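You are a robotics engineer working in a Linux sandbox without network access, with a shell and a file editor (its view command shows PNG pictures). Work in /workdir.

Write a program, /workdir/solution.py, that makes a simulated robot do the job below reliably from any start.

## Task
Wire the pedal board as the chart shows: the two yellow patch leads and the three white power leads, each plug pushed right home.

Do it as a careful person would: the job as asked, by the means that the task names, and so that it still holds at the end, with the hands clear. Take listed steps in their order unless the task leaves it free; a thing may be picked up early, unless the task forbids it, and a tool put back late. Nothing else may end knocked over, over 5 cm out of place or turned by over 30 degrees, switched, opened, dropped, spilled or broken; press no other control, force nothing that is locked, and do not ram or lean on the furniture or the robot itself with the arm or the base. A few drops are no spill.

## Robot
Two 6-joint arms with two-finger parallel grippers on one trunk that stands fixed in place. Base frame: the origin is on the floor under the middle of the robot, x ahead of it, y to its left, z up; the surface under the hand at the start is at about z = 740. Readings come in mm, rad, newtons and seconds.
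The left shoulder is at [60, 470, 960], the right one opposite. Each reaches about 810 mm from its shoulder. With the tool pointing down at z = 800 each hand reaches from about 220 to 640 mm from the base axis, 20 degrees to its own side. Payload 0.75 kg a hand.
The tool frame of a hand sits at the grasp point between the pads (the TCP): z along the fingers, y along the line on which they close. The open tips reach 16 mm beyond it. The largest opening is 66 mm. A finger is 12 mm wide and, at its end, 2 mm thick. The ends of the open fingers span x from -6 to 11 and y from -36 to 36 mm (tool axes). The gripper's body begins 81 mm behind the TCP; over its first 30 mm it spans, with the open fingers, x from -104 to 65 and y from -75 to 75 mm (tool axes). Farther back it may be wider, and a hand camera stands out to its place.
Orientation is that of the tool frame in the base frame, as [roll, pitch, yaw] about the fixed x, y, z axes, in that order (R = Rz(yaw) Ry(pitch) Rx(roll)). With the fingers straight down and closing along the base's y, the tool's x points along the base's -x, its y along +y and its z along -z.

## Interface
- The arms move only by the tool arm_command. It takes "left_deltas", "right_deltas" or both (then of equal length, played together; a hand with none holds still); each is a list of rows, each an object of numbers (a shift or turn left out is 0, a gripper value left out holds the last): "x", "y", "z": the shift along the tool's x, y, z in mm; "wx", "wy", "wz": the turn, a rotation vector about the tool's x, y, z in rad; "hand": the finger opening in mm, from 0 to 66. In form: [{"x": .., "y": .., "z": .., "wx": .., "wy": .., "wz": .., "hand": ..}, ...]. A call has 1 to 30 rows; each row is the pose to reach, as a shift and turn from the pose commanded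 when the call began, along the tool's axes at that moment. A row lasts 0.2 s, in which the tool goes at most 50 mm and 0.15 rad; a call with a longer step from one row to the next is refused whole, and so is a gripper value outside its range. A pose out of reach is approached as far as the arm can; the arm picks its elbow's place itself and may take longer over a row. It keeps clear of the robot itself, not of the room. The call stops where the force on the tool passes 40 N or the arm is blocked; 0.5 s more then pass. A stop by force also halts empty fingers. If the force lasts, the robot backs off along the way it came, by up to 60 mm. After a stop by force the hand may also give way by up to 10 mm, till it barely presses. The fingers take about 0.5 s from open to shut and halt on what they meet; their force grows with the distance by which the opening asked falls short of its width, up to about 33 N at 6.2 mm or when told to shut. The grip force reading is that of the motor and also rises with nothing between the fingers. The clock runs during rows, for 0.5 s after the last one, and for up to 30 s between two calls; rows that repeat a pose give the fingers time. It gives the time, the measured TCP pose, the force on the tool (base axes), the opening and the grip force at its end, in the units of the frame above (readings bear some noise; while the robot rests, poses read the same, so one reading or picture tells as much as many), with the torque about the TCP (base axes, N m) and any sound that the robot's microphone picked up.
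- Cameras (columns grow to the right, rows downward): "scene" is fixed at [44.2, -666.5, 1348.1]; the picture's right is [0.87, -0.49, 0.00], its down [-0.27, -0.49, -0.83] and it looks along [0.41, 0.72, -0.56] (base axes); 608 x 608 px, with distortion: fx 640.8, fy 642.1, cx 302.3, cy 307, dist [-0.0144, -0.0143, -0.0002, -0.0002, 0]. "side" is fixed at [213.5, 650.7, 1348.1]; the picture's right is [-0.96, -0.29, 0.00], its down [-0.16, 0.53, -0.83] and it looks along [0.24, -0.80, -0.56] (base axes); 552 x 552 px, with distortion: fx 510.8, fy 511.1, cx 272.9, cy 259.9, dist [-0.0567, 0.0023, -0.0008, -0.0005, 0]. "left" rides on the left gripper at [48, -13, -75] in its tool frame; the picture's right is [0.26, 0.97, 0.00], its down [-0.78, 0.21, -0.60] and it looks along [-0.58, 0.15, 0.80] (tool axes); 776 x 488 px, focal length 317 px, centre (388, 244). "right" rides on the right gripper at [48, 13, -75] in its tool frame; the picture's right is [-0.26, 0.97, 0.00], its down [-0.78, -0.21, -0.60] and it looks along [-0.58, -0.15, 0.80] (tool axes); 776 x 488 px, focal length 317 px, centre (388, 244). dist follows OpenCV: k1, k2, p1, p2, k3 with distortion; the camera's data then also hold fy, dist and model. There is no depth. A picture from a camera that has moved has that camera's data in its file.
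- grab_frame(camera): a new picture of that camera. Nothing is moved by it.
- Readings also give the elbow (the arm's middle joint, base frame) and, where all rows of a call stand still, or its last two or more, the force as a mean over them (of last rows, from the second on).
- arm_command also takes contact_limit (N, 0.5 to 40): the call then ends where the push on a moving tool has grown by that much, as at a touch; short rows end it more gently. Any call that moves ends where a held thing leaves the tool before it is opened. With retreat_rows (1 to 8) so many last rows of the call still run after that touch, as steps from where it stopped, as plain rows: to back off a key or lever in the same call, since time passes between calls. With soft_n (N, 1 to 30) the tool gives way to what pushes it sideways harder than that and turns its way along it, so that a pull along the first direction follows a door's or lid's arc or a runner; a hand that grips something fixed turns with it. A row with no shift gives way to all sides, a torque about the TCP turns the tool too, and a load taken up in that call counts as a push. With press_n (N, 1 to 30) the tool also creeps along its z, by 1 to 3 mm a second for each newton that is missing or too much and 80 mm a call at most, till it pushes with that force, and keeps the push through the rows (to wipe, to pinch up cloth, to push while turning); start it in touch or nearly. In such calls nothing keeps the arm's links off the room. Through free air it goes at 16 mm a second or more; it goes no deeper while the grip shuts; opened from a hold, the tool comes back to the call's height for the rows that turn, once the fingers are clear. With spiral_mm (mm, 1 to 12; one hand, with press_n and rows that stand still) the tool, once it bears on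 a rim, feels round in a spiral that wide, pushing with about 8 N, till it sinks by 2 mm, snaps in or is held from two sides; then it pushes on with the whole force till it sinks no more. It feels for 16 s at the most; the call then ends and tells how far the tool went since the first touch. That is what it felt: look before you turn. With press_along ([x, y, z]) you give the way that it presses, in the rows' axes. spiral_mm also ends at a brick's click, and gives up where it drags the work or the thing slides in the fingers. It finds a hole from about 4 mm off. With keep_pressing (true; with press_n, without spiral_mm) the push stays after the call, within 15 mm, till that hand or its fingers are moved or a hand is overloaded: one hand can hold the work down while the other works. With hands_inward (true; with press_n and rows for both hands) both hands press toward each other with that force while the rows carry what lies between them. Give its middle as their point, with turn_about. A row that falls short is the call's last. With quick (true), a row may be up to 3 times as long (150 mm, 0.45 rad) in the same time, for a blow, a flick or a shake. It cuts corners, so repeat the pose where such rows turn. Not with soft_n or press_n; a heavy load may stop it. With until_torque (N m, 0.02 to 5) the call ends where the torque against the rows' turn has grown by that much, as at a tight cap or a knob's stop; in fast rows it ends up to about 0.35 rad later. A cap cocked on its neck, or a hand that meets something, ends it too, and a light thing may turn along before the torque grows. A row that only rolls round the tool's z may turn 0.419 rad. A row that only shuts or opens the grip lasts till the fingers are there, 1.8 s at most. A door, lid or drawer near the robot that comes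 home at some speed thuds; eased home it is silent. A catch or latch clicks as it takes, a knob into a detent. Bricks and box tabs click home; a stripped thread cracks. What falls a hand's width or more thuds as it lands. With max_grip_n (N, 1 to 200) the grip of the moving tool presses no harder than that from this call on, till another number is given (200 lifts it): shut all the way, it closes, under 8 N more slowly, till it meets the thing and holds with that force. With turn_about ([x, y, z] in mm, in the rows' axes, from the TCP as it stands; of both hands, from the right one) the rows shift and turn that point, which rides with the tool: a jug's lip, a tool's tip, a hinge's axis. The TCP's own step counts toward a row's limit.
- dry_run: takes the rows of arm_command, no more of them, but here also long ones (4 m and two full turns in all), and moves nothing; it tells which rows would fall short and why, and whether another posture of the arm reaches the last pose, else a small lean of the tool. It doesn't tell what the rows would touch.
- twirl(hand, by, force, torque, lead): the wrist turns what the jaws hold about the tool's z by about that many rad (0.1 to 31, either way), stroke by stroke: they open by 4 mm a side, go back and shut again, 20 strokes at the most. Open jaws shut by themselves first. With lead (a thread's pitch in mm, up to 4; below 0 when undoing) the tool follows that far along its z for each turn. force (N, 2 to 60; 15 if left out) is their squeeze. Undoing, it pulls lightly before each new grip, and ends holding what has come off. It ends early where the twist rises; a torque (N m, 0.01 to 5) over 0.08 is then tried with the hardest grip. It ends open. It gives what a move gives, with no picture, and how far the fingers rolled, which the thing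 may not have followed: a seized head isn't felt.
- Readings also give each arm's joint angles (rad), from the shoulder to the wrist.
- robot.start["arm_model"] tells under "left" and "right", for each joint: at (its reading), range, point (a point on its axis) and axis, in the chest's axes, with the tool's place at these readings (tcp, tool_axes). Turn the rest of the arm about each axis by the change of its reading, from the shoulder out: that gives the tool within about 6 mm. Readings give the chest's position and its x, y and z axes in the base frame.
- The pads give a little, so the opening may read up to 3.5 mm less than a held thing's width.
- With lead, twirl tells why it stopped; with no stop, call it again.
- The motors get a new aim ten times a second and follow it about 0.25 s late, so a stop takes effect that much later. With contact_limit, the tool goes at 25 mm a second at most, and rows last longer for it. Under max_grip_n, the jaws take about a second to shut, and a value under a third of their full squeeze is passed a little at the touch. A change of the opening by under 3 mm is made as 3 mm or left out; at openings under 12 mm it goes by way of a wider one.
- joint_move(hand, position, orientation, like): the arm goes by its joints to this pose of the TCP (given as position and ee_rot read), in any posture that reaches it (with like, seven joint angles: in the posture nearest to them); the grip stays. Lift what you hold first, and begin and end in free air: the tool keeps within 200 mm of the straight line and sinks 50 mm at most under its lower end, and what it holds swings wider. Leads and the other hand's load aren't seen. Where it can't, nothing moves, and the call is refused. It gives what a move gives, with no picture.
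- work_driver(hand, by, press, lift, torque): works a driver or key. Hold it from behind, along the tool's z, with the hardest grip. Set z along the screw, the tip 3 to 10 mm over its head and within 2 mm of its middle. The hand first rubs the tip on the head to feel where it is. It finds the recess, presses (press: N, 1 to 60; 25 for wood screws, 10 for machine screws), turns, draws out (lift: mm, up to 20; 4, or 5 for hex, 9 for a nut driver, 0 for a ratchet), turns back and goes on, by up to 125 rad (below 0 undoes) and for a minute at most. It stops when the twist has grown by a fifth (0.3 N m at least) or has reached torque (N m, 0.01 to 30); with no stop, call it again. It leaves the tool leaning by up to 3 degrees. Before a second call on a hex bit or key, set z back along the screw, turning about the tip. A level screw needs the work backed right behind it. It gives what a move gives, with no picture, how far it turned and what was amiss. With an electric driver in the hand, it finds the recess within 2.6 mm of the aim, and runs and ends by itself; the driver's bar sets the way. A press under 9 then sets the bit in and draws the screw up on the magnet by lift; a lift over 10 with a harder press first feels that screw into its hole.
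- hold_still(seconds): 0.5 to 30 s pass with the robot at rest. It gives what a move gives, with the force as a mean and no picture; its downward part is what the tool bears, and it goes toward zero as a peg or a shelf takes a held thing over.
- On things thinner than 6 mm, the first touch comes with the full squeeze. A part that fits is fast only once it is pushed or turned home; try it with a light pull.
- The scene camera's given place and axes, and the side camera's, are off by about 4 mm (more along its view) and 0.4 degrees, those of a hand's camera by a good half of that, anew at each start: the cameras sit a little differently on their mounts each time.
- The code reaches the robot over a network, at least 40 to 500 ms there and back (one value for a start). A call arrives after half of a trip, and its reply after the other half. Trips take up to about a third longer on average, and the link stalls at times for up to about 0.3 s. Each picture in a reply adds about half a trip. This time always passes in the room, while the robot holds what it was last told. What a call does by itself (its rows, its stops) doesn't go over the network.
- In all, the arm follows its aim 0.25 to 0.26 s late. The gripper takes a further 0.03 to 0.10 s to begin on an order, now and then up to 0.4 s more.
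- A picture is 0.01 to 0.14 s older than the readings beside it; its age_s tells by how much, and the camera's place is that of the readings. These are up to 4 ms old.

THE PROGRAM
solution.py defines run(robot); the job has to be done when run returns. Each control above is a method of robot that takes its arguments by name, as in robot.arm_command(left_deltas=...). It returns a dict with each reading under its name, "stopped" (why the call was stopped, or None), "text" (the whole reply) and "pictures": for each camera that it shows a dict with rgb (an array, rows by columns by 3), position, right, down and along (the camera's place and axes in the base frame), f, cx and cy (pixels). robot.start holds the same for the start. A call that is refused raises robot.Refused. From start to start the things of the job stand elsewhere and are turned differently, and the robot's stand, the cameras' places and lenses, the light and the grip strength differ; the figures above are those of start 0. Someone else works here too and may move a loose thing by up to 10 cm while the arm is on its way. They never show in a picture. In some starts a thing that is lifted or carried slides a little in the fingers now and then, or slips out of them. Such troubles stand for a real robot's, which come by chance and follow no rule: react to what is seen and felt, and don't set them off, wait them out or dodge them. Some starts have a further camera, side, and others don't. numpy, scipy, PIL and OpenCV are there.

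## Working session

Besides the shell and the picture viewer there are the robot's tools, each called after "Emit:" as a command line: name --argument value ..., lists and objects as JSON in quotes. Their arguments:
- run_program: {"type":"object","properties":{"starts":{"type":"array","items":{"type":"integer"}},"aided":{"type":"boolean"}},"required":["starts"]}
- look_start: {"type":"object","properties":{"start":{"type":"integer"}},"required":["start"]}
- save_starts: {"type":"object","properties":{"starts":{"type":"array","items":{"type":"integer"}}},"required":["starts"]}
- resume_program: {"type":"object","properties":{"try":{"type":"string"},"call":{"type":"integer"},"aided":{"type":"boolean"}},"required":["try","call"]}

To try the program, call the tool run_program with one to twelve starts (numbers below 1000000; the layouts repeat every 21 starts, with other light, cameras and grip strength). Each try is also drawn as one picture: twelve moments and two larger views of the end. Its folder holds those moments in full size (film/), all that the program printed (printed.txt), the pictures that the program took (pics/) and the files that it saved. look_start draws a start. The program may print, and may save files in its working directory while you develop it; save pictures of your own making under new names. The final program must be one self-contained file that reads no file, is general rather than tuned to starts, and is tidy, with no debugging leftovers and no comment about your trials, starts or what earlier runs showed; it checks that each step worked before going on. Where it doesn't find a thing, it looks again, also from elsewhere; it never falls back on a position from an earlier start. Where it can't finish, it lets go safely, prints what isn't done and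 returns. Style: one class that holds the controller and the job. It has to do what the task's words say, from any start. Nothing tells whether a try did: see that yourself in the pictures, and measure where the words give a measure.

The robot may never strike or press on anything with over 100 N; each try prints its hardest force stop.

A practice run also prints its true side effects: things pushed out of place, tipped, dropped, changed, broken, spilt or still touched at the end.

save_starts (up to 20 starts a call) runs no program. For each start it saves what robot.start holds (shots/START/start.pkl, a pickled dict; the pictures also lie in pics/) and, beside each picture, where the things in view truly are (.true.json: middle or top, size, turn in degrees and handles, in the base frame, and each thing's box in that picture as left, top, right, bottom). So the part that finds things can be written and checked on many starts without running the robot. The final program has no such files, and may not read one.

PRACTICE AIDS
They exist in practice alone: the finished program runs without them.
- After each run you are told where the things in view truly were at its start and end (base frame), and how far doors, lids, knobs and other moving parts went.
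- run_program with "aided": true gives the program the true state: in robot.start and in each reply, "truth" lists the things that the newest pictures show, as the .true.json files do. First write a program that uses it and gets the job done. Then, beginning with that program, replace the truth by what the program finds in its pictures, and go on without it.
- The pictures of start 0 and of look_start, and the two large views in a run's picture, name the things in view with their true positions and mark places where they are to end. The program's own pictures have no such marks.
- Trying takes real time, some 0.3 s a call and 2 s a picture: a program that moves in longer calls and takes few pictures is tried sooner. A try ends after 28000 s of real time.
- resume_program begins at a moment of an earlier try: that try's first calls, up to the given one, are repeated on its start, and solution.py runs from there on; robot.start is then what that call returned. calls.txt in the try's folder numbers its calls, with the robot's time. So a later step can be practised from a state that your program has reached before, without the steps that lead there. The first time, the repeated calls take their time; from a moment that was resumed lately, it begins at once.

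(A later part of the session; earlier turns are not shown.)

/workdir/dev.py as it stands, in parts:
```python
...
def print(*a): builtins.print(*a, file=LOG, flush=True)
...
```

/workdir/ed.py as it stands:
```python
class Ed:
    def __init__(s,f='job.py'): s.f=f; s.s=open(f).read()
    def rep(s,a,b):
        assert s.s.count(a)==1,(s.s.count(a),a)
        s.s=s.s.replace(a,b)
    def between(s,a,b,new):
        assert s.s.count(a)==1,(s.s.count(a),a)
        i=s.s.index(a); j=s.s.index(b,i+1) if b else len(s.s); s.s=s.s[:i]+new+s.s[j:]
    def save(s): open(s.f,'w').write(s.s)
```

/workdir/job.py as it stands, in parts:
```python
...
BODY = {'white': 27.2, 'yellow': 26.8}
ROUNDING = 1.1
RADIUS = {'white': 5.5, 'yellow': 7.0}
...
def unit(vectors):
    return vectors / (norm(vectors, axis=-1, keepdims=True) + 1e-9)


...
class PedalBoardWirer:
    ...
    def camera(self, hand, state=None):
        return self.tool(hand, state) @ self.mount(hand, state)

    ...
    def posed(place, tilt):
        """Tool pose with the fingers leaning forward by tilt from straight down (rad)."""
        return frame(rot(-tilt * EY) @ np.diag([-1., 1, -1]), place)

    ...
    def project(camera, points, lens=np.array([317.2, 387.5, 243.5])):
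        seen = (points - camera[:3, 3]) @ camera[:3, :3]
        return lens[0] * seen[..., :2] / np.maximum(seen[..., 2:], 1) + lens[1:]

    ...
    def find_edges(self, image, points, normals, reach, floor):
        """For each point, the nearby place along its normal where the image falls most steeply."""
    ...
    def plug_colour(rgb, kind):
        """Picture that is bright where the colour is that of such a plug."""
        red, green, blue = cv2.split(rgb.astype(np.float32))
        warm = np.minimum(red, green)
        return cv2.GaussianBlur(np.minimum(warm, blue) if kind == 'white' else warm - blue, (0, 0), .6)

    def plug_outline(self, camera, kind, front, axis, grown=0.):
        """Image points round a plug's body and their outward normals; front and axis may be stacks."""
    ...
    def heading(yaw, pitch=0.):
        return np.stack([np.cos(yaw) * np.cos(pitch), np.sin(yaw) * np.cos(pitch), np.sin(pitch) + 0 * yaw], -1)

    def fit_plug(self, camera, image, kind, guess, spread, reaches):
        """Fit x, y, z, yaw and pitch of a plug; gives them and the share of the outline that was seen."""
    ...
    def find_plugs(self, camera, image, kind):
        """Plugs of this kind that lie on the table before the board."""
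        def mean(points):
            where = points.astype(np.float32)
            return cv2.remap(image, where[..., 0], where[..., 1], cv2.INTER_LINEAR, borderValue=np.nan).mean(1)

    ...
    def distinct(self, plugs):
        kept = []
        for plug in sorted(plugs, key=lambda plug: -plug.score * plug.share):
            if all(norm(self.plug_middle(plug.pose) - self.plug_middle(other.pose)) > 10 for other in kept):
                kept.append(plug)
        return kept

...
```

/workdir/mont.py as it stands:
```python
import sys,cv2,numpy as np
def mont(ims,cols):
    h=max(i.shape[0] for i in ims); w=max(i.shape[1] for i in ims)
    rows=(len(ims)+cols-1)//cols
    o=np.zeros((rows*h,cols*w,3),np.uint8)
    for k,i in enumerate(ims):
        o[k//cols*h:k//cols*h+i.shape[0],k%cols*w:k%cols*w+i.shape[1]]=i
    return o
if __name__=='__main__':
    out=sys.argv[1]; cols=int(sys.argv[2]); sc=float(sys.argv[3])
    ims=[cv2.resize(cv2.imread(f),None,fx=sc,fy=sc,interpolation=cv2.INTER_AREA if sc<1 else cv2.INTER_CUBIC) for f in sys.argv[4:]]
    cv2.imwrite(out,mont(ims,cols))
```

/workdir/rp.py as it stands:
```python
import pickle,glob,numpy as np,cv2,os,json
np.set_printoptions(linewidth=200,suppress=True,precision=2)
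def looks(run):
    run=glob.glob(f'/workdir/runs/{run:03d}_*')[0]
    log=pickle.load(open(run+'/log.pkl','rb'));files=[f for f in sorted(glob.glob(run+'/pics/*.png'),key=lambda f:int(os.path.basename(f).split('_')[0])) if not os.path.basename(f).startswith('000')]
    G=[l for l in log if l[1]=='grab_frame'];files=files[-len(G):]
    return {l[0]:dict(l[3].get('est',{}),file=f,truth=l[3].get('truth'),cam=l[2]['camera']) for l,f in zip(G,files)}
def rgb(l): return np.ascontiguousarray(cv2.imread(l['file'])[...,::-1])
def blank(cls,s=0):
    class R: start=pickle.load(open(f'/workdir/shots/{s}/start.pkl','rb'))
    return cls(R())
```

```bash
cd /workdir; for s in 0 4 9 19; do echo "=== $s"; grep -v '^    ' runs/020_start$s/log.txt | grep -v '^  loose\|^  plan' | cut -c1-190 | head -75; done
```

```text
=== 0
  fingers left 0.89 [-0.8 -1.5 3.2] [0.8 0.3 0.5]
  find_board 0 left True [0.6 -78.2 1.5] -23.2
  fingers right 0.86 [2.5 -1.1 0.2] [2.3 1.7 -1.6]
  find_board 0 right True [4.8 -73.2 2.3] -1.4
WIRE 12 DELAY IN -155.0 real 52
 PICK 12 right tilt 40 at [-68 -121 341]
   picked -0.1 19 [-84.0 -114.6 -28.5]  F [-2.9 -2.6 4.2] w 12.6 32.6
 PUSH True snap True n 14 max 22 roll 0 q [0.71 0.62 1.76 -1.10 0.48 1.63] 40 [30.6 -1.0 -0.0] [-0.5 0.1] F [-5.7 -3.5 3.8] w 12.6 33.1
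 HOME 43 gap 0.3
WIRE 45 CHORUS OUT -105.0 real 163
 PICK 45 right tilt 50 at [-45 -66 20]
   picked 0.6 52 [-62.2 -72.3 -28.8]  F [-1.5 -0.8 1.9] w 12.3 32.8
 PUSH True snap True n 15 max 25 roll 0 q [0.84 0.71 1.69 -1.46 0.61 2.03] 74 [29.4 -0.3 1.6] [-0.3 -0.1] F [-7.6 -5.2 4.6] w 12.3 33.0
 PUSH True snap False n 8 max 25 roll 0 q [0.84 0.72 1.69 -1.51 0.63 2.09] 83 [30.3 0.2 -0.1] [-0.7 -0.1] F [-11.4 -7.2 8.7] w 12.3 33.1
 PUSH True snap False n 8 max 25 roll 0 q [0.85 0.72 1.69 -1.52 0.64 2.10] 92 [29.4 -0.1 -0.1] [-0.7 -0.1] F [-5.7 -4.7 2.2] w 12.3 32.4
 PUSH True snap False n 8 max 25 roll 0 q [0.85 0.73 1.69 -1.54 0.64 2.12] 101 [28.8 -0.1 -0.2] [-0.7 -0.1] F [-8.1 -6.1 6.8] w 12.3 32.9
 HOME 103 gap 2.3
WIRE 103 CHORUS 18 V -65.0 real 354
 PICK 103 right tilt 40 at [-64 5 352]
   picked 1.0 110 [-80.5 9.9 -27.4]  F [-0.1 0.3 -0.2] w 9.8 33.2
 PUSH True snap True n 6 max 13 roll 0 q [0.85 0.78 1.42 -0.85 0.67 1.44] 123 [9.8 -0.1 0.1] [-0.1 0.1] F [-5.9 -4.1 3.6] w 9.6 33.0
 HOME 126 gap -0.2
WIRE 129 POWER 18 V 25.0 real 438
 PICK 129 right tilt 40 at [-52 62 23]
   picked 0.1 137 [-67.4 56.5 -28.3]  F [-1.6 -4.4 4.6] w 9.6 33.0
 PUSH True snap True n 6 max 13 roll 0 q [0.96 1.02 0.94 -0.74 0.90 1.33] 150 [9.4 0.0 -0.1] [-0.4 -0.2] F [-6.8 -5.9 4.0] w 9.6 33.0
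 HOME 153 gap 0.2
WIRE 153 CHORUS IN -25.0 real 522
 PICK 153 right tilt 40 at [-69 97 3]
   picked -0.1 160 [-86.0 95.1 -28.5]  F [-3.4 -8.3 3.2] w 12.6 32.6
 PUSH True snap True n 11 max 16 roll 0 q [0.90 0.87 1.25 -0.82 0.75 1.41] 178 [30.9 -0.5 -0.0] [-0.3 -0.1] F [-4.0 -4.2 1.5] w 12.6 33.2
 HOME 181 gap 0.2
WIRE 184 FUZZ OUT 155.0 real 629
 PICK 184 left tilt 40 at [-73 148 49]
   picked 0.1 191 [-83.3 134.6 -28.3]  F [-2.6 1.4 6.5] w 12.6 33.3
 PUSH True snap True n 15 max 25 roll -0 q [0.83 0.73 1.53 -0.98 0.59 1.55] 213 [33.1 1.2 -0.1] [0.4 -0.2] F [-3.9 2.8 2.7] w 12.6 33.3
 HOME 216 gap -0.2
WIRE 216 POWER 9 V 105.0 real 757
 PICK 216 left tilt 40 at [-55 190 2]
   picked 0.1 223 [-75.3 187.9 -28.3]  F [-2.2 3.1 3.1] w 9.6 32.8
 PUSH True snap True n 8 max 16 roll -0 q [0.89 0.83 1.32 -0.83 0.70 1.41] 238 [10.3 0.1 0.4] [0.3 -0.0] F [-5.4 4.8 4.2] w 9.6 33.1
 HOME 241 gap -0.2
WIRE 243 FUZZ 9 V 195.0 real 851
 PICK 243 left tilt 40 at [-56 244 26]
   picked 0.2 250 [-71.9 234.6 -28.3]  F [-2.9 2.5 2.6] w 9.6 33.2
 PUSH True snap True n 7 max 13 roll -0 q [0.77 0.65 1.68 -1.09 0.50 1.62] 264 [10.1 -0.2 -0.3] [0.2 -0.1] F [-7.2 2.4 6.1] w 9.6 32.8
 HOME 267 gap -0.1
WIRE 267 POWER 12 V 65.0 real 942
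 PICK 267 right tilt 40 at [-92 -208 6]
   picked -0.1 274 [-109.6 -207.9 -28.5]  F [-1.3 -2.5 1.3] w 9.8 33.2
 PUSH True snap True n 8 max 10 roll 10 q [0.96 1.08 0.81 -0.63 0.83 1.34] 290 [10.1 -0.1 -0.1] [-0.1 -0.1] F [-1.0 0.8 3.5] w 9.6 33.3
 HOME 293 gap -0.2
WIRE 295 DELAY 12 V -195.0 real 1057
 PICK 295 right tilt 40 at [-97 -230 285]
   picked 0.2 302 [-101.8 -211.6 -28.3]  F [-0.9 0.2 5.0] w 9.6 32.8
 PUSH True snap True n 7 max 16 roll 0 q [0.65 0.56 1.88 -1.27 0.42 1.75] 316 [10.2 -0.2 0.1] [0.1 -0.0] F [-7.1 -4.2 6.4] w 9.6 32.3
 HOME 319 gap -0.8
INSPECT 328 y-105:-0.1 y-155:0.2 y155:0.3 y-25:0.1 w25:0.0 w-65:0.1 w195:0.1 w105:0.1 w65:-0.0 w-195:-0.2
END real 1221 calls 329
=== 4
  fingers left 0.83 [1.9 1.0 -0.7] [-2.3 0.9 2.5]
  find_board 0 left True [-14.6 92.7 3.5] -147.0
  fingers right 0.96 [2.4 -2.3 -1.3] [-0.4 0.9 5.3]
  find_board 0 right True [-14.2 98.6 4.8] -153.5
  find_board 14 right False [-16.1 103.2 6.2] -107.7
Traceback (most recent call last):
  File "solution.py", line 1115, in run
  File "solution.py", line 1119, in experiment
  File "solution.py", line 997, in run
  File "solution.py", line 1064, in find_leads
  File "solution.py", line 784, in find_leads
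  File "solution.py", line 1062, in survey
  File "solution.py", line 774, in survey
  File "solution.py", line 1040, in look
  File "solution.py", line 433, in look
<run_path>.Setback: the board is not in sight

END real 64 calls 14
=== 9
  fingers left 0.82 [-2.1 -1.9 0.2] [0.2 -0.8 2.5]
  find_board 0 left True [-17.3 131.4 1.1] -2.7
  fingers right 0.97 [0.7 0.7 -0.5] [-0.4 1.3 -0.7]
  find_board 0 right True [-29.3 128.0 2.5] -54.1
WIRE 12 POWER 9 V 105.0 real 66
 PICK 12 left tilt 40 at [-48 169 14]
   picked -0.5 19 [-65.3 163.4 -28.9]  F [-1.7 1.3 2.4] w 9.9 24.0
 PUSH True snap True n 8 max 19 roll -0 q [0.57 0.46 2.07 -1.43 0.29 1.91] 34 [10.6 0.2 0.3] [-0.1 -0.1] F [-4.9 2.0 6.8] w 9.9 23.4
 HOME 37 gap -0.6
WIRE 39 FUZZ 9 V 195.0 real 161
 PICK 39 left tilt 30 at [-58 219 19]
   picked 0.1 46 [-70.5 214.1 -27.9]  F [-1.8 0.7 0.8] w 9.9 23.6
 PUSH False snap False n 5 max 13 roll -30 q [0.59 -0.36 2.18 -0.27 0.83 0.99] 58 [-118.2 -47.0 215.6] [11.9 0.3] F [1.6 0.5 -3.1] w 9.9 23.7
 PUSH False snap False n 5 max 13 roll -30 q [0.55 -0.32 2.13 -0.24 0.80 0.93] 70 [-100.4 -43.9 219.0] [11.8 0.2] F [-0.2 0.5 -2.2] w 9.9 23.9
 PUSH False snap False n 5 max 13 roll -30 q [0.45 -0.27 2.05 -0.11 0.85 0.76] 82 [-83.7 -38.1 225.9] [11.3 0.4] F [-1.6 1.2 -2.1] w 9.9 23.9
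 PUSH False snap False n 5 max 13 roll -30 q [0.39 -0.24 2.01 -0.04 0.88 0.66] 94 [-75.5 -27.0 229.1] [11.2 -0.0] F [-1.8 1.2 -2.5] w 9.9 23.6
 PUSH False snap False n 5 max 13 roll -30 q [0.35 -0.23 1.98 -0.01 0.89 0.60] 106 [-67.8 -19.8 232.7] [11.1 -0.0] F [-0.3 0.9 -1.7] w 9.9 24.2
 PUSH False snap False n 5 max 13 roll -30 q [0.29 -0.20 1.97 0.03 0.86 0.54] 118 [-54.2 -8.1 227.2] [11.0 -0.1] F [-0.9 -0.3 -2.6] w 9.9 24.1
 PUSH False snap False n 5 max 13 roll -30 q [0.26 -0.18 1.94 0.06 0.87 0.48] 130 [-46.9 -4.2 231.8] [10.3 -0.0] F [-2.2 1.2 -2.4] w 9.9 24.5
 PUSH False snap False n 5 max 13 roll -30 q [0.43 -0.21 1.83 -0.09 1.01 0.72] 142 [-64.1 -40.2 271.8] [11.8 0.2] F [-1.4 0.1 -2.0] w 9.9 23.7
 PUSH False snap False n 5 max 13 roll -30 q [0.36 -0.11 1.73 0.05 1.11 0.59] 154 [-52.2 -40.1 263.6] [11.4 0.3] F [-2.5 1.1 -1.3] w 9.9 24.2
 PUSH False snap False n 5 max 13 roll -30 q [0.33 -0.12 1.69 0.07 1.14 0.55] 166 [-51.8 -33.2 277.3] [10.7 0.2] F [-3.3 0.4 -2.6] w 9.7 24.1
! SETBACK 167 the plug does not find its socket
FUZZ 9 V: the plug does not find its socket
 LAY 168 [-70.0 68.3 -40.5 0.0 0.0]
! STOP 170 stopped in row 27 (left hand): the force on the tool passed its limit at 46 N (the readings are from after the stop); the commanded pose is now the measured one
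Traceback (most recent call last):
  File "solution.py", line 1010, in work
  File "solution.py", line 1068, in wire
  File "solution.py", line 964, in wire
  File "solution.py", line 1089, in enter
  File "solution.py", line 932, in enter
<run_path>.Setback: the plug does not find its socket

During handling of the above exception, another exception occurred:

Traceback (most recent call last):
  File "solution.py", line 1115, in run
  File "solution.py", line 1119, in experiment
  File "solution.py", line 998, in run
  File "solution.py", line 1014, in work
  File "solution.py", line 988, in recover
  File "solution.py", line 1087, in lay
  File "solution.py", line 882, in lay
  File "solution.py", line 733, in travel
  File "solution.py", line 1080, in go
  File "solution.py", line 254, in go
<run_path>.Setback: stopped in row 27 (left hand): the force on the tool passed its limit at 46 N (the readings are from after the stop); the commanded pose is now the measured one

END real 1167 calls 170
=== 19
  fingers left 0.93 [2.7 -3.5 -1.3] [2.3 1.8 -1.3]
  find_board 0 left True [-2.7 16.5 1.5] 1.1
  fingers right 0.92 [3.8 0.1 -0.1] [0.4 2.5 -0.1]
  find_board 0 right True [-1.6 19.1 2.0] -1.4
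WIRE 11 CHORUS OUT -105.0 real 54
 PICK 11 right tilt 40 at [-67 -111 15]
   picked -0.6 18 [-84.8 -115.9 -29.0]  F [-4.3 -4.4 6.2] w 12.6 32.8
 PUSH False snap False n 4 max 10 roll 0 q [0.94 0.83 1.31 -0.72 0.73 1.47] 29 [2.4 -0.6 -1.0] [-0.3 -0.0] F [-4.8 -5.2 1.7] w 12.6 33.0
 PUSH True snap True n 13 max 22 roll 0 q [0.90 0.88 1.20 -0.68 0.75 1.38] 48 [31.3 -0.6 0.1] [-0.5 0.2] F [-1.0 -1.5 3.2] w 12.6 32.6
 HOME 51 gap 0.2
WIRE 53 DELAY IN -155.0 real 189
 PICK 53 right tilt 40 at [-38 -174 347]
   picked 0.3 60 [-53.6 -169.8 -28.1]  F [-1.7 -3.7 1.6] w 12.6 32.8
 PUSH True snap True n 14 max 25 roll 0 q [0.84 0.77 1.45 -0.86 0.63 1.55] 81 [32.0 -0.9 -0.1] [-0.7 -0.0] F [-11.4 -8.7 6.2] w 12.3 33.0
 HOME 84 gap 0.4
WIRE 84 CHORUS 18 V -65.0 real 289
 PICK 84 right tilt 40 at [-33 -49 354]
   picked 0.3 92 [-51.7 -46.5 -28.1]  F [4.2 5.3 5.3] w 9.7 33.3
 PUSH True snap True n 6 max 13 roll 0 q [0.95 1.00 0.97 -0.68 0.86 1.37] 105 [9.8 -0.1 -0.2] [-0.5 -0.2] F [-4.6 -3.0 2.4] w 9.6 32.9
 HOME 108 gap -0.3
WIRE 111 CHORUS IN -25.0 real 373
 PICK 111 left tilt 40 at [-113 37 343]
   picked -0.8 119 [-131.6 42.4 -29.2]  F [-1.3 2.3 3.2] w 12.3 33.1
 PUSH True snap True n 14 max 22 roll -0 q [0.95 0.93 1.12 -0.78 0.81 1.40] 140 [31.7 0.4 -1.0] [0.1 -0.3] F [-2.1 2.0 1.5] w 12.3 33.2
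 HOME 143 gap -1.0
WIRE 145 POWER 18 V 25.0 real 500
 PICK 145 left tilt 40 at [-26 0 -4]
   picked 0.5 154 [-43.0 0.4 -27.9]  F [1.2 1.3 4.4] w 9.4 33.6
 PUSH True snap True n 7 max 13 roll -0 q [0.89 0.80 1.39 -0.91 0.67 1.51] 168 [10.6 0.3 -0.2] [0.1 -0.1] F [-5.9 5.4 3.4] w 9.3 33.3
 HOME 171 gap -0.6
WIRE 171 POWER 9 V 105.0 real 600
 PICK 171 left tilt 40 at [-77 159 -3]
   picked 0.3 178 [-94.6 158.4 -28.1]  F [-1.9 1.9 1.6] w 9.7 33.4
 PUSH True snap True n 7 max 13 roll -0 q [0.77 0.65 1.69 -1.07 0.51 1.63] 192 [10.2 -0.0 -0.3] [0.2 -0.1] F [-6.8 4.1 3.8] w 9.6 33.2
 HOME 195 gap -0.4
WIRE 197 FUZZ OUT 155.0 real 688
 PICK 197 left tilt 40 at [-86 99 47]
   picked 2.4 206 [-96.3 86.0 -26.0]  F [-2.8 3.0 12.8] w 12.3 32.7
 PUSH True snap True n 13 max 16 roll -0 q [0.69 0.57 1.86 -1.31 0.42 1.81] 226 [31.8 0.4 0.0] [0.3 0.1] F [-4.5 1.5 2.2] w 12.3 33.5
 HOME 229 gap -0.4
WIRE 229 FUZZ 9 V 195.0 real 881
 PICK 229 left tilt 50 at [-69 219 25]
   picked 55.2 231 [-89.2 207.2 25.9]  F [-1.6 1.7 2.1] w 18.3 0.0
! SETBACK 231 the plug is not where it was
FUZZ 9 V: the plug is not where it was
WIRE 235 FUZZ 9 V 195.0 real 918
 PICK 235 left tilt 40 at [-8 243 -2]
   picked 0.1 242 [-24.5 243.2 -28.3]  F [-1.6 1.0 1.4] w 9.6 33.5
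 PUSH True snap True n 7 max 16 roll -0 q [0.61 0.52 1.96 -1.44 0.36 1.90] 256 [10.4 -0.0 -0.1] [0.3 0.0] F [-10.2 3.8 6.7] w 9.6 32.9
 HOME 259 gap -0.9
WIRE 259 POWER 12 V 65.0 real 1008
 PICK 259 right tilt 40 at [-75 -207 8]
   picked -0.2 266 [-94.4 -208.6 -28.6]  F [-2.3 -3.3 3.2] w 9.7 33.0
 PUSH True snap False n 2 max 4 roll 30 q [0.95 1.16 0.35 -0.31 0.79 1.28] 276 [31.3 -7.2 118.5] [0.4 1.7] F [-9.2 -13.9 4.0] w 9.6 32.9
 HOME 279 gap -20.8
! STOP 280 stopped in row 4 (right hand): the force on the tool passed its limit at 40 N (the readings are from after the stop); the commanded pose is now the measured one
Traceback (most recent call last):
  File "solution.py", line 1115, in run
  File "solution.py", line 1119, in experiment
  File "solution.py", line 998, in run
  File "solution.py", line 1003, in work
  File "solution.py", line 811, in locate
  File "solution.py", line 1062, in survey
  File "solution.py", line 773, in survey
  File "solution.py", line 733, in travel
  File "solution.py", line 1080, in go
  File "solution.py", line 254, in go
<run_path>.Setback: stopped in row 4 (right hand): the force on the tool passed its limit at 40 N (the readings are from after the stop); the commanded pose is now the measured one

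END real 1106 calls 280
```

```bash
cd /workdir; cat > lg.py <<'E'
import sys,glob
from rp import *
from job import *
def load(run,s): return pickle.load(open(f'/workdir/runs/{run:03d}_start{s}/log.pkl','rb'))
if __name__=='__main__':
    run,s,a,b=map(int,sys.argv[1:5])
    for n,name,kw,r in load(run,s):
        if a<=n<=b:
            if name=='grab_frame': print(n,'look');continue
            h=kw[0].split('_')[0] if name=='arm_command' else 'left'
            g=r.get('go',{})
            print(n,h,r['t'],np.array(r[h+'_position']),'q',np.array(r[h+'_joint angles']),'F',r[h+'_contact_force'],*( ['cmd',g['command'][:3,3].round(),'aim',g['aim']] if g else []),{k:v for k,v in r.items() if not k.startswith(('left','right','chest','t','go')) and v})
E
python3 lg.py 20 9 44 56; python3 lg.py 20 19 264 281; sed -n '45,52p' runs/020_start9/calls.txt; cat runs/020_start4/log.txt | cut -c1-220 | head -24
```

```text
44 left 84.7 [431.5 380.1 764.6] q [ 0.4   0.41  0.    2.29 -1.49  0.31  2.18] F [0.9, -0.9, 1.6] cmd [432. 379. 766.] aim [ 0.4   0.41  2.29 -1.49  0.31  2.17] {}
45 left 85.9 [431.4 380.9 758.2] q [ 0.4   0.43  0.    2.29 -1.54  0.31  2.22] F [-1.9, 0.6, 1.9] cmd [438. 378. 762.] aim [ 0.4   0.43  2.28 -1.54  0.32  2.23] {}
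46 left 87.5 [432.5 380.4 758.3] q [ 0.4   0.44  0.    2.29 -1.56  0.31  2.25] F [-1.8, 0.8, 0.8] {}
47 left 90.4 [451.4 376.4 833.7] q [0.23 0.19 0.   2.31 0.11 0.08 0.4 ] F [-0.3, -0.9, 1.3] cmd [474. 373. 834.] aim [ 0.03  0.3   2.25  1.58  0.44 -1.25] {}
48 look
49 left 92.4 [451.6 377.7 833.9] q [0.23 0.19 0.   2.31 0.05 0.08 0.46] F [-0.1, 0.4, -0.2] cmd [481. 374. 802.] aim [ 0.02  0.41  2.21  1.7   0.45 -1.39] {}
50 look
51 left 97.8 [456.  377.8 835.8] q [ 0.23  0.2   0.    2.29 -0.03  0.09  0.54] F [0.1, -1.3, 1.9] cmd [486. 374. 803.] aim [ 0.02  0.41  2.19  1.68  0.45 -1.37] {}
52 left 102.5 [460.5 378.4 835.9] q [0.22 0.21 0.   2.28 0.03 0.09 0.46] F [0.7, -1.1, 2.0] cmd [490. 375. 803.] aim [ 0.02  0.42  2.18  1.67  0.46 -1.36] {}
53 left 103.8 [460.8 380.7 835.7] q [ 0.23  0.21  0.    2.28 -0.13  0.09  0.64] F [0.0, -0.3, 0.1] cmd [494. 375. 803.] aim [ 0.01  0.43  2.16  1.66  0.46 -1.35] {}
54 left 105.2 [436.2 386.6 872.1] q [ 0.22  0.04  0.    2.33 -0.05  0.22  0.55] F [3.2, -1.9, -2.4] {}
55 left 106.6 [414.6 384.2 913.1] q [ 0.26 -0.13  0.    2.36 -0.1   0.35  0.62] F [4.3, -1.3, -0.9] {}
56 left 108.1 [393.1 372.3 952.5] q [ 0.33 -0.27  0.    2.34 -0.15  0.52  0.72] F [1.1, 0.1, -2.5] {}
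264 right 374.7 [ 429.6 -157.4  762.8] q [ 0.87  0.61  0.    1.95 -1.45  0.42  2.13] F [-0.6, -0.1, 2.4] cmd [ 431. -153.  767.] aim [ 0.88  0.61  1.94 -1.44  0.43  2.11] {}
265 right 375.9 [ 428.2 -158.5  754.9] q [ 0.87  0.63  0.    1.95 -1.47  0.43  2.15] F [-2.5, -2.5, 1.4] cmd [ 432. -153.  761.] aim [ 0.88  0.63  1.93 -1.46  0.43  2.15] {}
266 right 377.4 [ 428.6 -158.1  754.8] q [ 0.87  0.63  0.    1.94 -1.46  0.43  2.15] F [-2.3, -3.3, 3.2] {}
267 left 379.9 [334.  403.6 980.5] q [ 0.26 -0.23  0.    2.09 -0.04  1.26  0.26] F [1.8, -1.4, -0.4] cmd [334. 403. 988.] aim [ 0.26 -0.24  2.08 -0.03  1.27  0.26] {}
268 right 384.7 [482.5 116.1 823.3] q [ 1.03  1.13  0.    0.69 -0.57  0.63  1.61] F [-4.8, -8.3, 0.6] cmd [486. 120. 836.] aim [ 1.03  1.13  0.66 -0.56  0.63  1.6 ] {}
269 look
270 right 387.2 [490.  115.  794.3] q [ 1.02  1.2   0.    0.65 -0.55  0.58  1.58] F [-3.9, -7.0, 1.8] cmd [494. 119. 808.] aim [ 1.01  1.2   0.62 -0.54  0.59  1.57] {}
271 look
272 right 389.1 [495.6 115.8 800. ] q [ 1.01  1.21  0.    0.61 -0.51  0.6   1.55] F [-2.4, -3.3, 2.7] cmd [498. 119. 809.] aim [ 1.01  1.21  0.58 -0.5   0.61  1.54] {}
273 right 390.2 [500.2 119.3 818.2] q [ 1.    1.21  0.    0.56 -0.48  0.62  1.51] F [-7.4, -13.3, 3.9] cmd [502. 120. 815.] aim [ 1.    1.22  0.55 -0.49  0.62  1.51] {}
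274 right 392.2 [503.9 121.  828.1] q [ 1.    1.2   0.    0.55 -0.48  0.63  1.52] F [-8.9, -15.9, 5.2] cmd [505. 121. 820.] aim [ 1.    1.22  0.53 -0.48  0.62  1.51] {}
275 right 393.5 [533.1 108.7 882.5] q [ 0.96  1.18  0.    0.43 -0.41  0.72  1.41] F [-11.7, -17.5, 4.7] {}
276 right 394.9 [531.3 109.6 916.9] q [ 0.95  1.16  0.    0.35 -0.31  0.8   1.28] F [-9.1, -14.0, 4.0] {}
277 look
278 right 396.8 [532.2 111.  938.3] q [ 0.95  1.15  0.    0.31 -0.31  0.82  1.27] F [-7.3, -10.6, 7.5] {}
279 right 397.9 [532.2 111.  938.1] q [ 0.95  1.15  0.    0.31 -0.31  0.82  1.27] F [-7.0, -10.7, 6.7] cmd [532. 109. 899.] aim [ 0.95  1.22  0.28 -0.31  0.83  1.26] {}
280 right 399.6 [514.6  87.3 822.7] q [ 0.94  1.16  0.    0.57 -0.3   0.75  1.26] F [5.2, 8.4, 2.8] {'stopped': 'stopped in row 4 (right hand): the force on the tool passed its limit at 40 N (the readings are from after the stop); the commanded pose is now the measured one', 'stops so far': '1, the hardest at 40 N', 'stopped in row 4 (right hand)': 'the force on the tool passed its limit at 40 N (the readings are from after the stop); the commanded pose is now the measured one'}
45 85.9 s arm_command
46 87.5 s arm_command
47 90.4 s arm_command
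48 90.7 s grab_frame
49 92.4 s arm_command
50 92.7 s grab_frame
51 97.8 s arm_command
52 102.5 s arm_command
  fingers left 0.83 [1.9 1.0 -0.7] [-2.3 0.9 2.5]
  find_board 0 left True [-14.6 92.7 3.5] -147.0
  fingers right 0.96 [2.4 -2.3 -1.3] [-0.4 0.9 5.3]
  find_board 0 right True [-14.2 98.6 4.8] -153.5
    look 4 left m=10 tcp [-106.2 201.8 138.2] corr [5.8 -1.8 1.9] [2 7 1] board [-17.6 100.4 9.4] -133.6
     seen w[-122 211 333]0.80/134 w[-37 374 279]0.61/118 | gaps
    look 7 left m=14 tcp [-116.2 70.3 136.7] corr [-2.8 1.5 0.6] [1 8 1] board [-17.4 101.4 7.2] -112.0
     seen y[-141 108 5]1.00/166 w[-145 168 333]0.82/159 w[-123 210 333]0.84/151 w[-96 -23 0]0.86/145 w[-96 25 0]0.86/143 w[-51 458 101]0.61/114 w[-77 365 281]0.64/108 y[-162 326 275]0.61/81 w[-162 338 276]0.64/65 | gaps
    look 9 left m=13 tcp [-112.4 -70.7 134.6] corr [-0.3 0.0 -0.7] [3 4 -1] board [-17.3 101.5 6.6] -111.6
     seen y[-141 108 5]0.98/154 y[-137 60 5]0.98/154 w[-46 -204 21]0.89/157 w[-96 -23 1]0.89/155 w[-96 25 1]0.89/148 w[-28 -248 21]0.84/155 w[-146 168 333]0.68/133 w[-124 211 334]0.64/120 | gaps
    look 12 right m=9 tcp [-112.6 -205.6 131.3] corr [1.7 -3.2 0.9] [9 4 0] board [-16.1 103.2 6.2] -107.7
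     seen w[-46 -203 22]1.00/180 y[-114 -148 37]0.95/176 w[-27 -248 22]0.98/159 | gaps
  find_board 14 right False [-16.1 103.2 6.2] -107.7
    look 14 right m=5 tcp [-67.3 -275.3 128.4] corr [0.0 0.0 0.0] [0 0 0] board [-16.1 103.2 6.2] -107.7
Traceback (most recent call last):
  File "solution.py", line 1115, in run
    try: experiment(p)
         ~~~~~~~~~~^^^
  File "solution.py", line 1119, in experiment
    Dev(robot).run()
    ~~~~~~~~~~~~~~^^
  File "solution.py", line 997, in run
    self.find_leads()
    ~~~~~~~~~~~~~~~^^
```

```bash
cd /workdir; cat > rp.py <<'E'
import pickle,glob,numpy as np,cv2,os,json
np.set_printoptions(linewidth=200,suppress=True,precision=2)
def looks(run,s=None):
    run=glob.glob(f'/workdir/runs/{run:03d}_start{"*" if s is None else s}')[0]
    log=pickle.load(open(run+'/log.pkl','rb'));files=[f for f in sorted(glob.glob(run+'/pics/*.png'),key=lambda f:int(os.path.basename(f).split('_')[0])) if not os.path.basename(f).startswith('000')]
    G=[l for l in log if l[1]=='grab_frame'];files=files[-len(G):]
    return {l[0]:dict(l[3].get('est',{}),file=f,truth=l[3].get('truth'),cam=l[2]['camera']) for l,f in zip(G,files)}
def rgb(l): return np.ascontiguousarray(cv2.imread(l['file'])[...,::-1])
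def blank(cls,s=0):
    class R: start=pickle.load(open(f'/workdir/shots/{s}/start.pkl','rb'))
    return cls(R())
E
cat > v.py <<'E'
import sys
from rp import *
from mont import mont
# v.py run start cols scale n n n
L=looks(int(sys.argv[1]),int(sys.argv[2]));ims=[];sc=float(sys.argv[4])
for n in sys.argv[5:]:
    n=min(L,key=lambda k:abs(k-int(n)))
    I=cv2.resize(cv2.imread(L[n]['file'])[::-1,::-1],None,fx=sc,fy=sc,interpolation=cv2.INTER_AREA if sc<1 else cv2.INTER_CUBIC);cv2.putText(I,str(n),(5,25),0,.9,(0,255,0),2);ims.append(I)
cv2.imwrite('tmp/m.png',mont(ims,int(sys.argv[3])))
E
python3 v.py 20 4 2 1 4 7 9 14; python3 -c "
from lg import *
for n,name,kw,r in load(20,9):
    if n in (47,49,51): print({k:v for k,v in r.items() if k not in ('go','truth')}.keys())
"; ls runs/020_start4/pics
```

```text
dict_keys(['stopped', 't', 'left_position', 'left_ee_rot', 'left_contact_force', 'left_moment', 'left_grip_width', 'left_grasp_force', 'left_joint angles', 'left_elbow', 'left hand out of reach, approached as far as the arm can', 'right_position', 'right_ee_rot', 'right_contact_force', 'right_moment', 'right_grip_width', 'right_grasp_force', 'right_joint angles', 'right_elbow', "left joints allow a turn about the tool's z of", 'chest position', 'chest axes'])
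dict_keys(['stopped', 't', 'left_position', 'left_ee_rot', 'left_contact_force', 'left_moment', 'left_grip_width', 'left_grasp_force', 'left_joint angles', 'left_elbow', 'left hand out of reach, approached as far as the arm can', 'right_position', 'right_ee_rot', 'right_contact_force', 'right_moment', 'right_grip_width', 'right_grasp_force', 'right_joint angles', 'right_elbow', "left joints allow a turn about the tool's z of", 'chest position', 'chest axes'])
dict_keys(['stopped', 't', 'left_position', 'left_ee_rot', 'left_contact_force', 'left_moment', 'left_grip_width', 'left_grasp_force', 'left_joint angles', 'left_elbow', 'right_position', 'right_ee_rot', 'right_contact_force', 'right_moment', 'right_grip_width', 'right_grasp_force', 'right_joint angles', 'right_elbow', "left joints allow a turn about the tool's z of", 'chest position', 'chest axes'])
000_left.json
000_left.png
000_right.json
000_right.png
000_scene.json
000_scene.png
000_side.json
000_side.png
005_left.json
005_left.png
009_left.json
009_left.png
012_left.json
012_left.png
016_right.json
016_right.png
018_right.json
018_right.png
```

View /workdir/tmp/m.png

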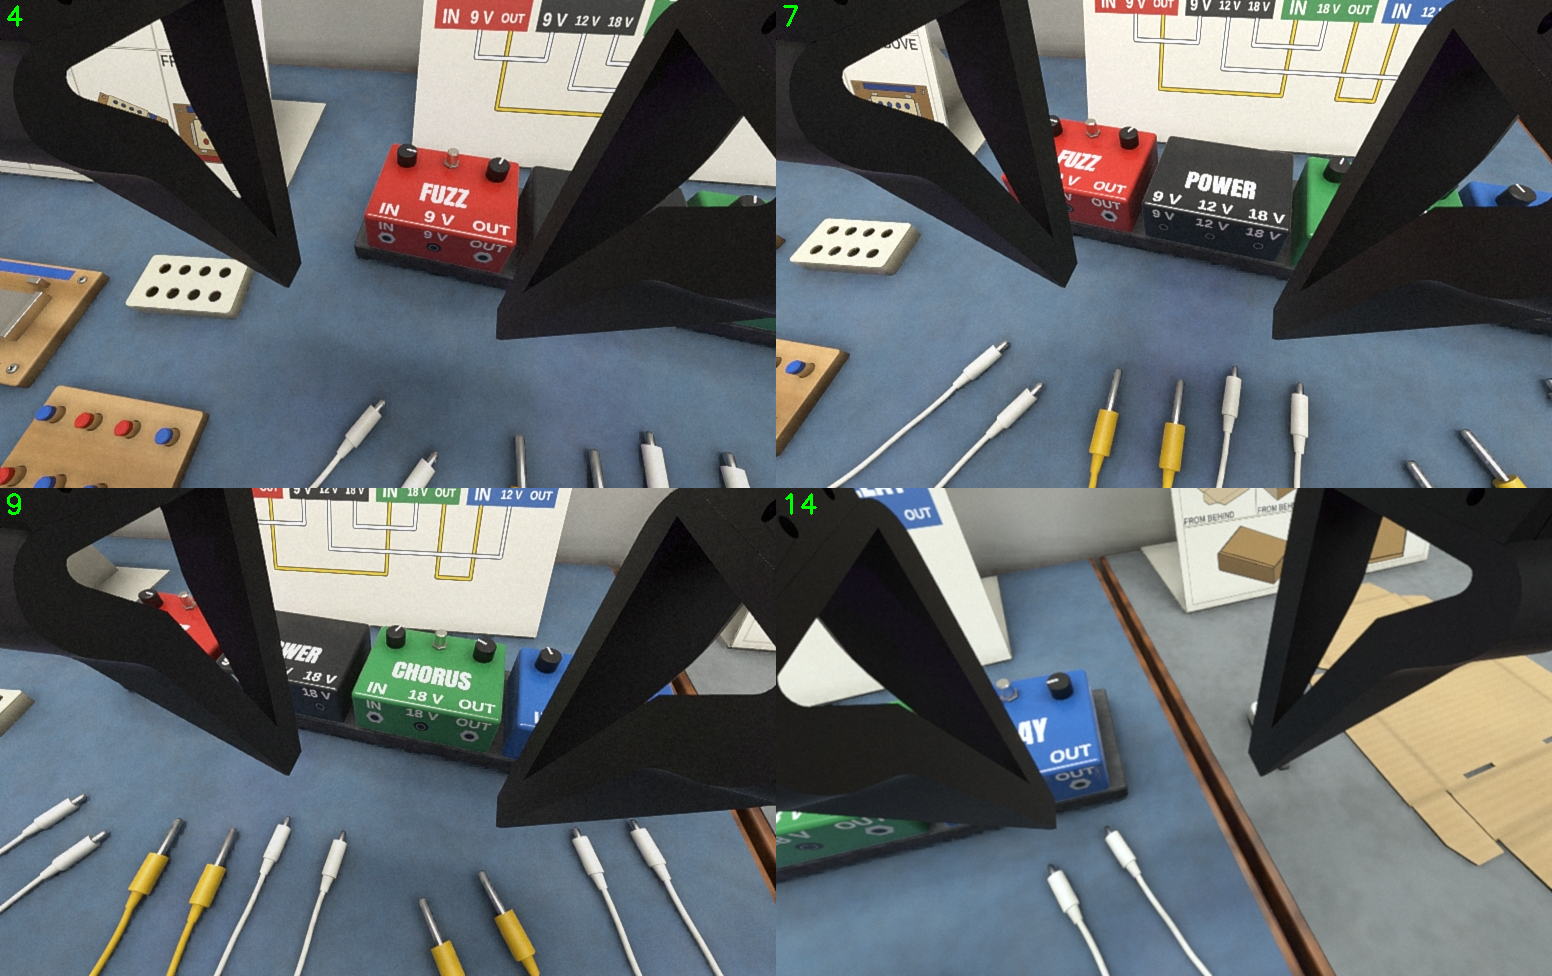

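```bash
cd /workdir; cat > t5.py <<'E'
from rp import *
from job import *
from mont import *
j=blank(PedalBoardWirer)
ims=[]
for run,s,ns in ((20,4,(7,9)),(19,0,(304,))):
  L=looks(run,s)
  for n in ns:
    l=L[n];I=rgb(l);im=j.plug_colour(I,'white')
    for p in j.distinct(j.find_plugs(l['camera'],im,'white')):
        if abs(p.pose[1])>300: continue
        uv,nr=j.plug_outline(l['camera'],'white',p.pose[:3],j.heading(p.pose[3],p.pose[4]))
        ed,good=j.find_edges(im,uv,nr,2,10)
        c=np.int32(np.clip(uv.mean(0),[40,40],[735,447]))
        J=cv2.resize(I[c[1]-40:c[1]+40,c[0]-40:c[0]+40,::-1],None,fx=4,fy=4,interpolation=cv2.INTER_CUBIC)
        for u,e,g in zip((uv-c+40.5)*4-.5,((ed-uv)*nr).sum(1),good): cv2.circle(J,np.int32(u*16),26,(255,0,0) if not g else (0,0,255) if abs(e)>.9 else (0,200,0),-1,cv2.LINE_AA,4)
        J=np.ascontiguousarray(J[::-1,::-1]);cv2.putText(J,f'{n} {p.share:.2f}',(5,25),0,.8,(0,255,0),2);ims.append(J)
cv2.imwrite('tmp/m.png',mont(ims,4))
E
python3 t5.py
```

```text
(no output)
```

View /workdir/tmp/m.png

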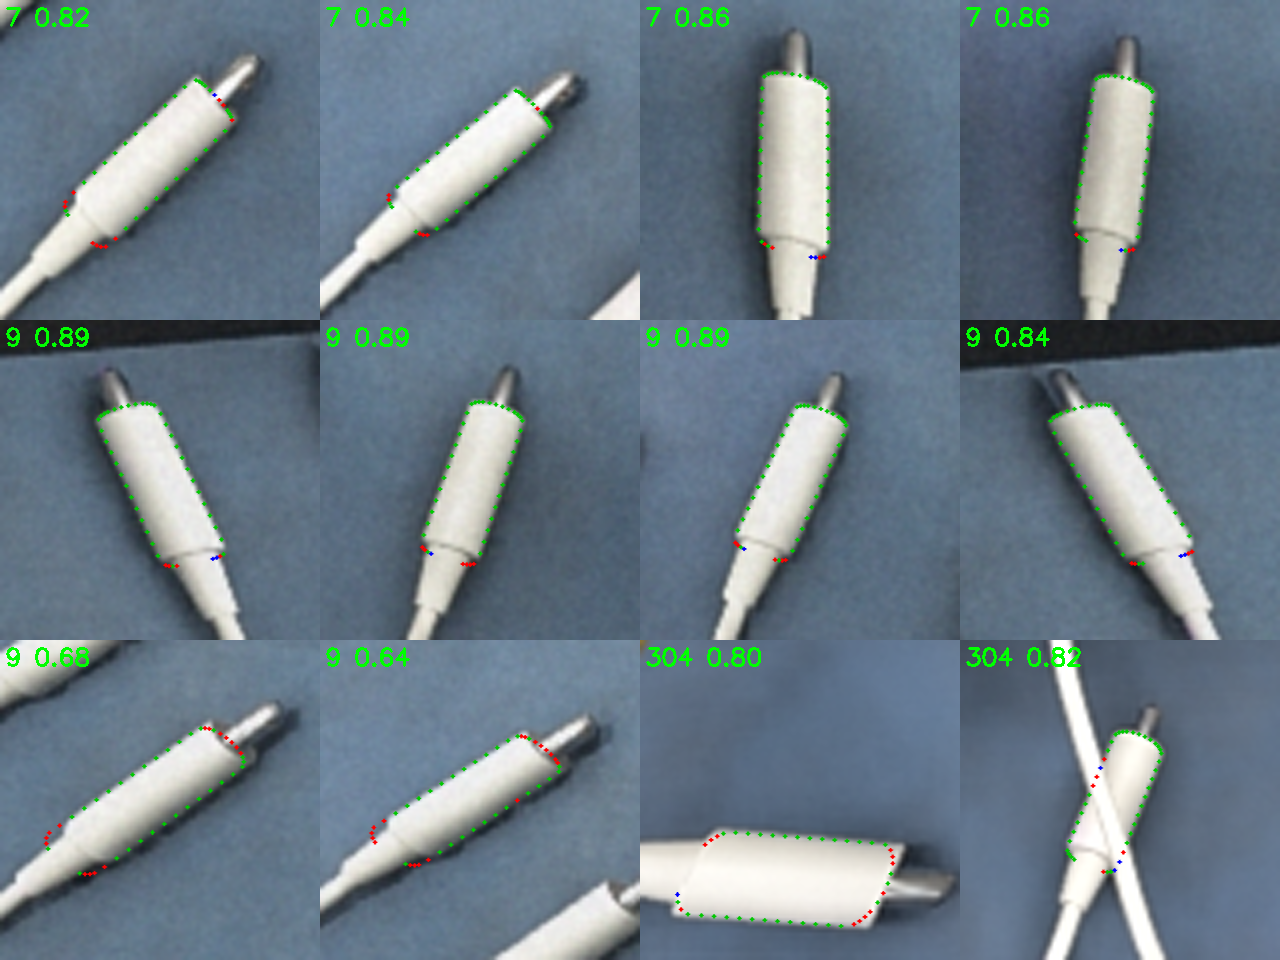

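```bash
cd /workdir; python3 - <<'E'
from ed import Ed
e=Ed()
e.between("    def plug_outline(self, camera, kind, front, axis, grown=0.):","    @staticmethod\n    def heading(",'''    def plug_outline(self, camera, kind, front, axis, grown=0.):
        """Image points round a plug's body and their outward normals; front and axis may be stacks."""
        front, axis = front[..., None, :], axis[..., None, :]
        across = unit(np.cross(axis, camera[:3, 3] - front))
        near = np.cross(across, axis)
        s = np.linspace(0, BODY[kind], 14)[1:-1, None]
        angle = np.radians([12, 24, 36, 48, 132, 144, 156, 168])[:, None]
        parts = [(front - s * axis + side * RADIUS[kind] * across, axis + 0 * s) for side in (-1, 1)]
        for end, angles in ((1, np.r_[angle, np.radians([[66], [82], [98], [114]])]), (-1, angle)):
            rounding = ROUNDING[kind][end < 0]
            middle = front - axis * (rounding if end > 0 else BODY[kind] - rounding)
            bulge = -near * np.sign(((camera[:3, 3] - middle) * axis).sum(-1, keepdims=True) * end)
            parts.append((middle + (RADIUS[kind] - rounding) * (np.cos(angles) * across + np.sin(angles) * bulge),
                          np.cos(angles) * bulge - np.sin(angles) * across))
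        points, along = (np.concatenate(part, -2) for part in zip(*parts))
        seen = self.project(camera, points)
        normals = unit(self.project(camera, points + .01 * along) - seen)[..., ::-1] * [1, -1]
        outward = ((seen - self.project(camera, front - BODY[kind] / 2 * axis)) * normals).sum(-1, keepdims=True)
        normals *= np.sign(outward)
        local = (points - camera[:3, 3]) @ camera[:3, :3]
        slant = np.hypot(1, (normals * local[..., :2] / local[..., 2:]).sum(-1, keepdims=True))
        margin = np.repeat([0, *ROUNDING[kind]], [24, 12, 8])[:, None] + grown
        return seen + normals * margin * 317.2 / local[..., 2:] * slant, normals

''')
e.rep("ROUNDING = 1.1","ROUNDING = {'white': (1.1, 1.1), 'yellow': (1.1, 1.1)}")
e.save()
E
cat > t6.py <<'E'
from rp import *
import job,re
from job import *
j=blank(PedalBoardWirer)
D={'white':[],'yellow':[]}
for run,s in ((20,4),(20,0),(20,19),(20,9)):
  L=looks(run,s);k=0
  for n,l in L.items():
    if 'camera' not in l or l['tool'][2,3]<120 or l['tool'][2,3]>160: continue
    k+=1
    if k>5: break
    I=rgb(l)
    for kind in D:
        im=j.plug_colour(I,kind)
        for p in j.distinct(j.find_plugs(l['camera'],im,kind)):
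            if abs(p.pose[1])<340 and p.score>125: D[kind].append((l['camera'],im,p.pose,[3,3,.3,.15,.01],'far'))
  if s in (0,19):
    txt=open(f'runs/{run:03d}_start{s}/log.txt').read()
    for m in re.finditer(r'look (\d+) .*\n +fit (\w+) \[(.*?)\] \[(.*?)\]',txt):
        l=L[int(m[1])];pose=np.r_[np.array(m[3].split(),float),np.radians(np.array(m[4].split(),float))]
        im=j.plug_colour(rgb(l),m[2])
        if l['width']>15: D[m[2]].append((l['camera'],im,pose,[3,3,.5,.1,.02],'near'))
        else: D[m[2]].append((j.posed([0,0,0],l['tilt'])@l['mount'],im,pose,[3,.3,3,.006,.1],'held'))
def ev(kind,verbose=False):
    R={}
    for cam,im,pose,sp,tag in D[kind][::2] if not verbose else D[kind]:
        p,sh=j.fit_plug(cam,im,kind,pose,sp,(4,2))
        uv,nr=j.plug_outline(cam,kind,p[:3],j.heading(p[3],p[4]));ed,g=j.find_edges(im,uv,nr,2,10);r=((ed-uv)*nr).sum(1);r-=np.median(r[g])
        R.setdefault(tag,[]).append((np.where(g,np.minimum(r**2,1),1).mean(),sh,*(p-pose)[[0,2]],np.degrees(p[4])))
    if verbose: print({k:np.mean(v,0) for k,v in R.items()})
    return sum(np.mean(v,0)[0] for v in R.values())
for kind in D:
    print(kind,len(D[kind]));ev(kind,True)
    x=np.array([BODY[kind],1.1,1.1])
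    def f(x):
        job.BODY[kind]=x[0];job.ROUNDING[kind]=(x[1],x[2]);return ev(kind)
    best=f(x)
    for step in (.6,.3):
      while 1:
        C=[(f(x+step*np.array(d)*sg),tuple(x+step*np.array(d)*sg)) for d in ([1,0,0],[.6,1,0],[.6,0,1],[0,1,0],[0,0,1]) for sg in (1,-1) if (x+step*np.array(d)*sg).min()>=-.01]
        if min(C)[0]>=best-1e-4: break
        best,x=min(C)[0],np.array(min(C)[1])
      print(x,best)
    f(x);ev(kind,True)
E
time python3 t6.py
```

```text
white 123
{'far': array([ 0.12,  0.93,  0.01, -0.02, -0.05]), 'near': array([ 0.11,  0.92, -0.01,  0.01, -0.67]), 'held': array([ 0.26,  0.78, -0.32,  0.11,  0.69])}
[25.88  0.5   0.5 ] 0.4900182475905728
[25.88  0.8   0.2 ] 0.48277744728167804
{'far': array([ 0.07,  0.97, -0.22,  0.  , -0.04]), 'near': array([ 0.11,  0.92, -0.4 ,  0.15, -0.04]), 'held': array([ 0.26,  0.78, -0.79,  0.15,  0.95])}
yellow 78
{'far': array([ 0.06,  0.99,  0.  , -0.05,  0.2 ]), 'near': array([ 0.06,  0.99,  0.02, -0.04,  0.45]), 'held': array([ 0.3 ,  0.76, -0.46,  0.09,  0.24])}
[26.8  1.1  1.1] 0.43116092403695055
[26.32  1.1   0.5 ] 0.4198325330269851
{'far': array([ 0.05,  1.  , -0.07, -0.03,  0.14]), 'near': array([ 0.06,  0.99, -0.02, -0.01,  0.56]), 'held': array([ 0.3 ,  0.75, -0.44,  0.09,  0.22])}
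numpy/_core/fromnumeric.py:3860: RuntimeWarning: Mean of empty slice.
  return _methods._mean(a, axis=axis, dtype=dtype,
numpy/_core/_methods.py:144: RuntimeWarning: invalid value encountered in scalar divide
  ret = ret.dtype.type(ret / rcount)

real	2m51.206s
user	2m49.271s
sys	0m2.081s
```

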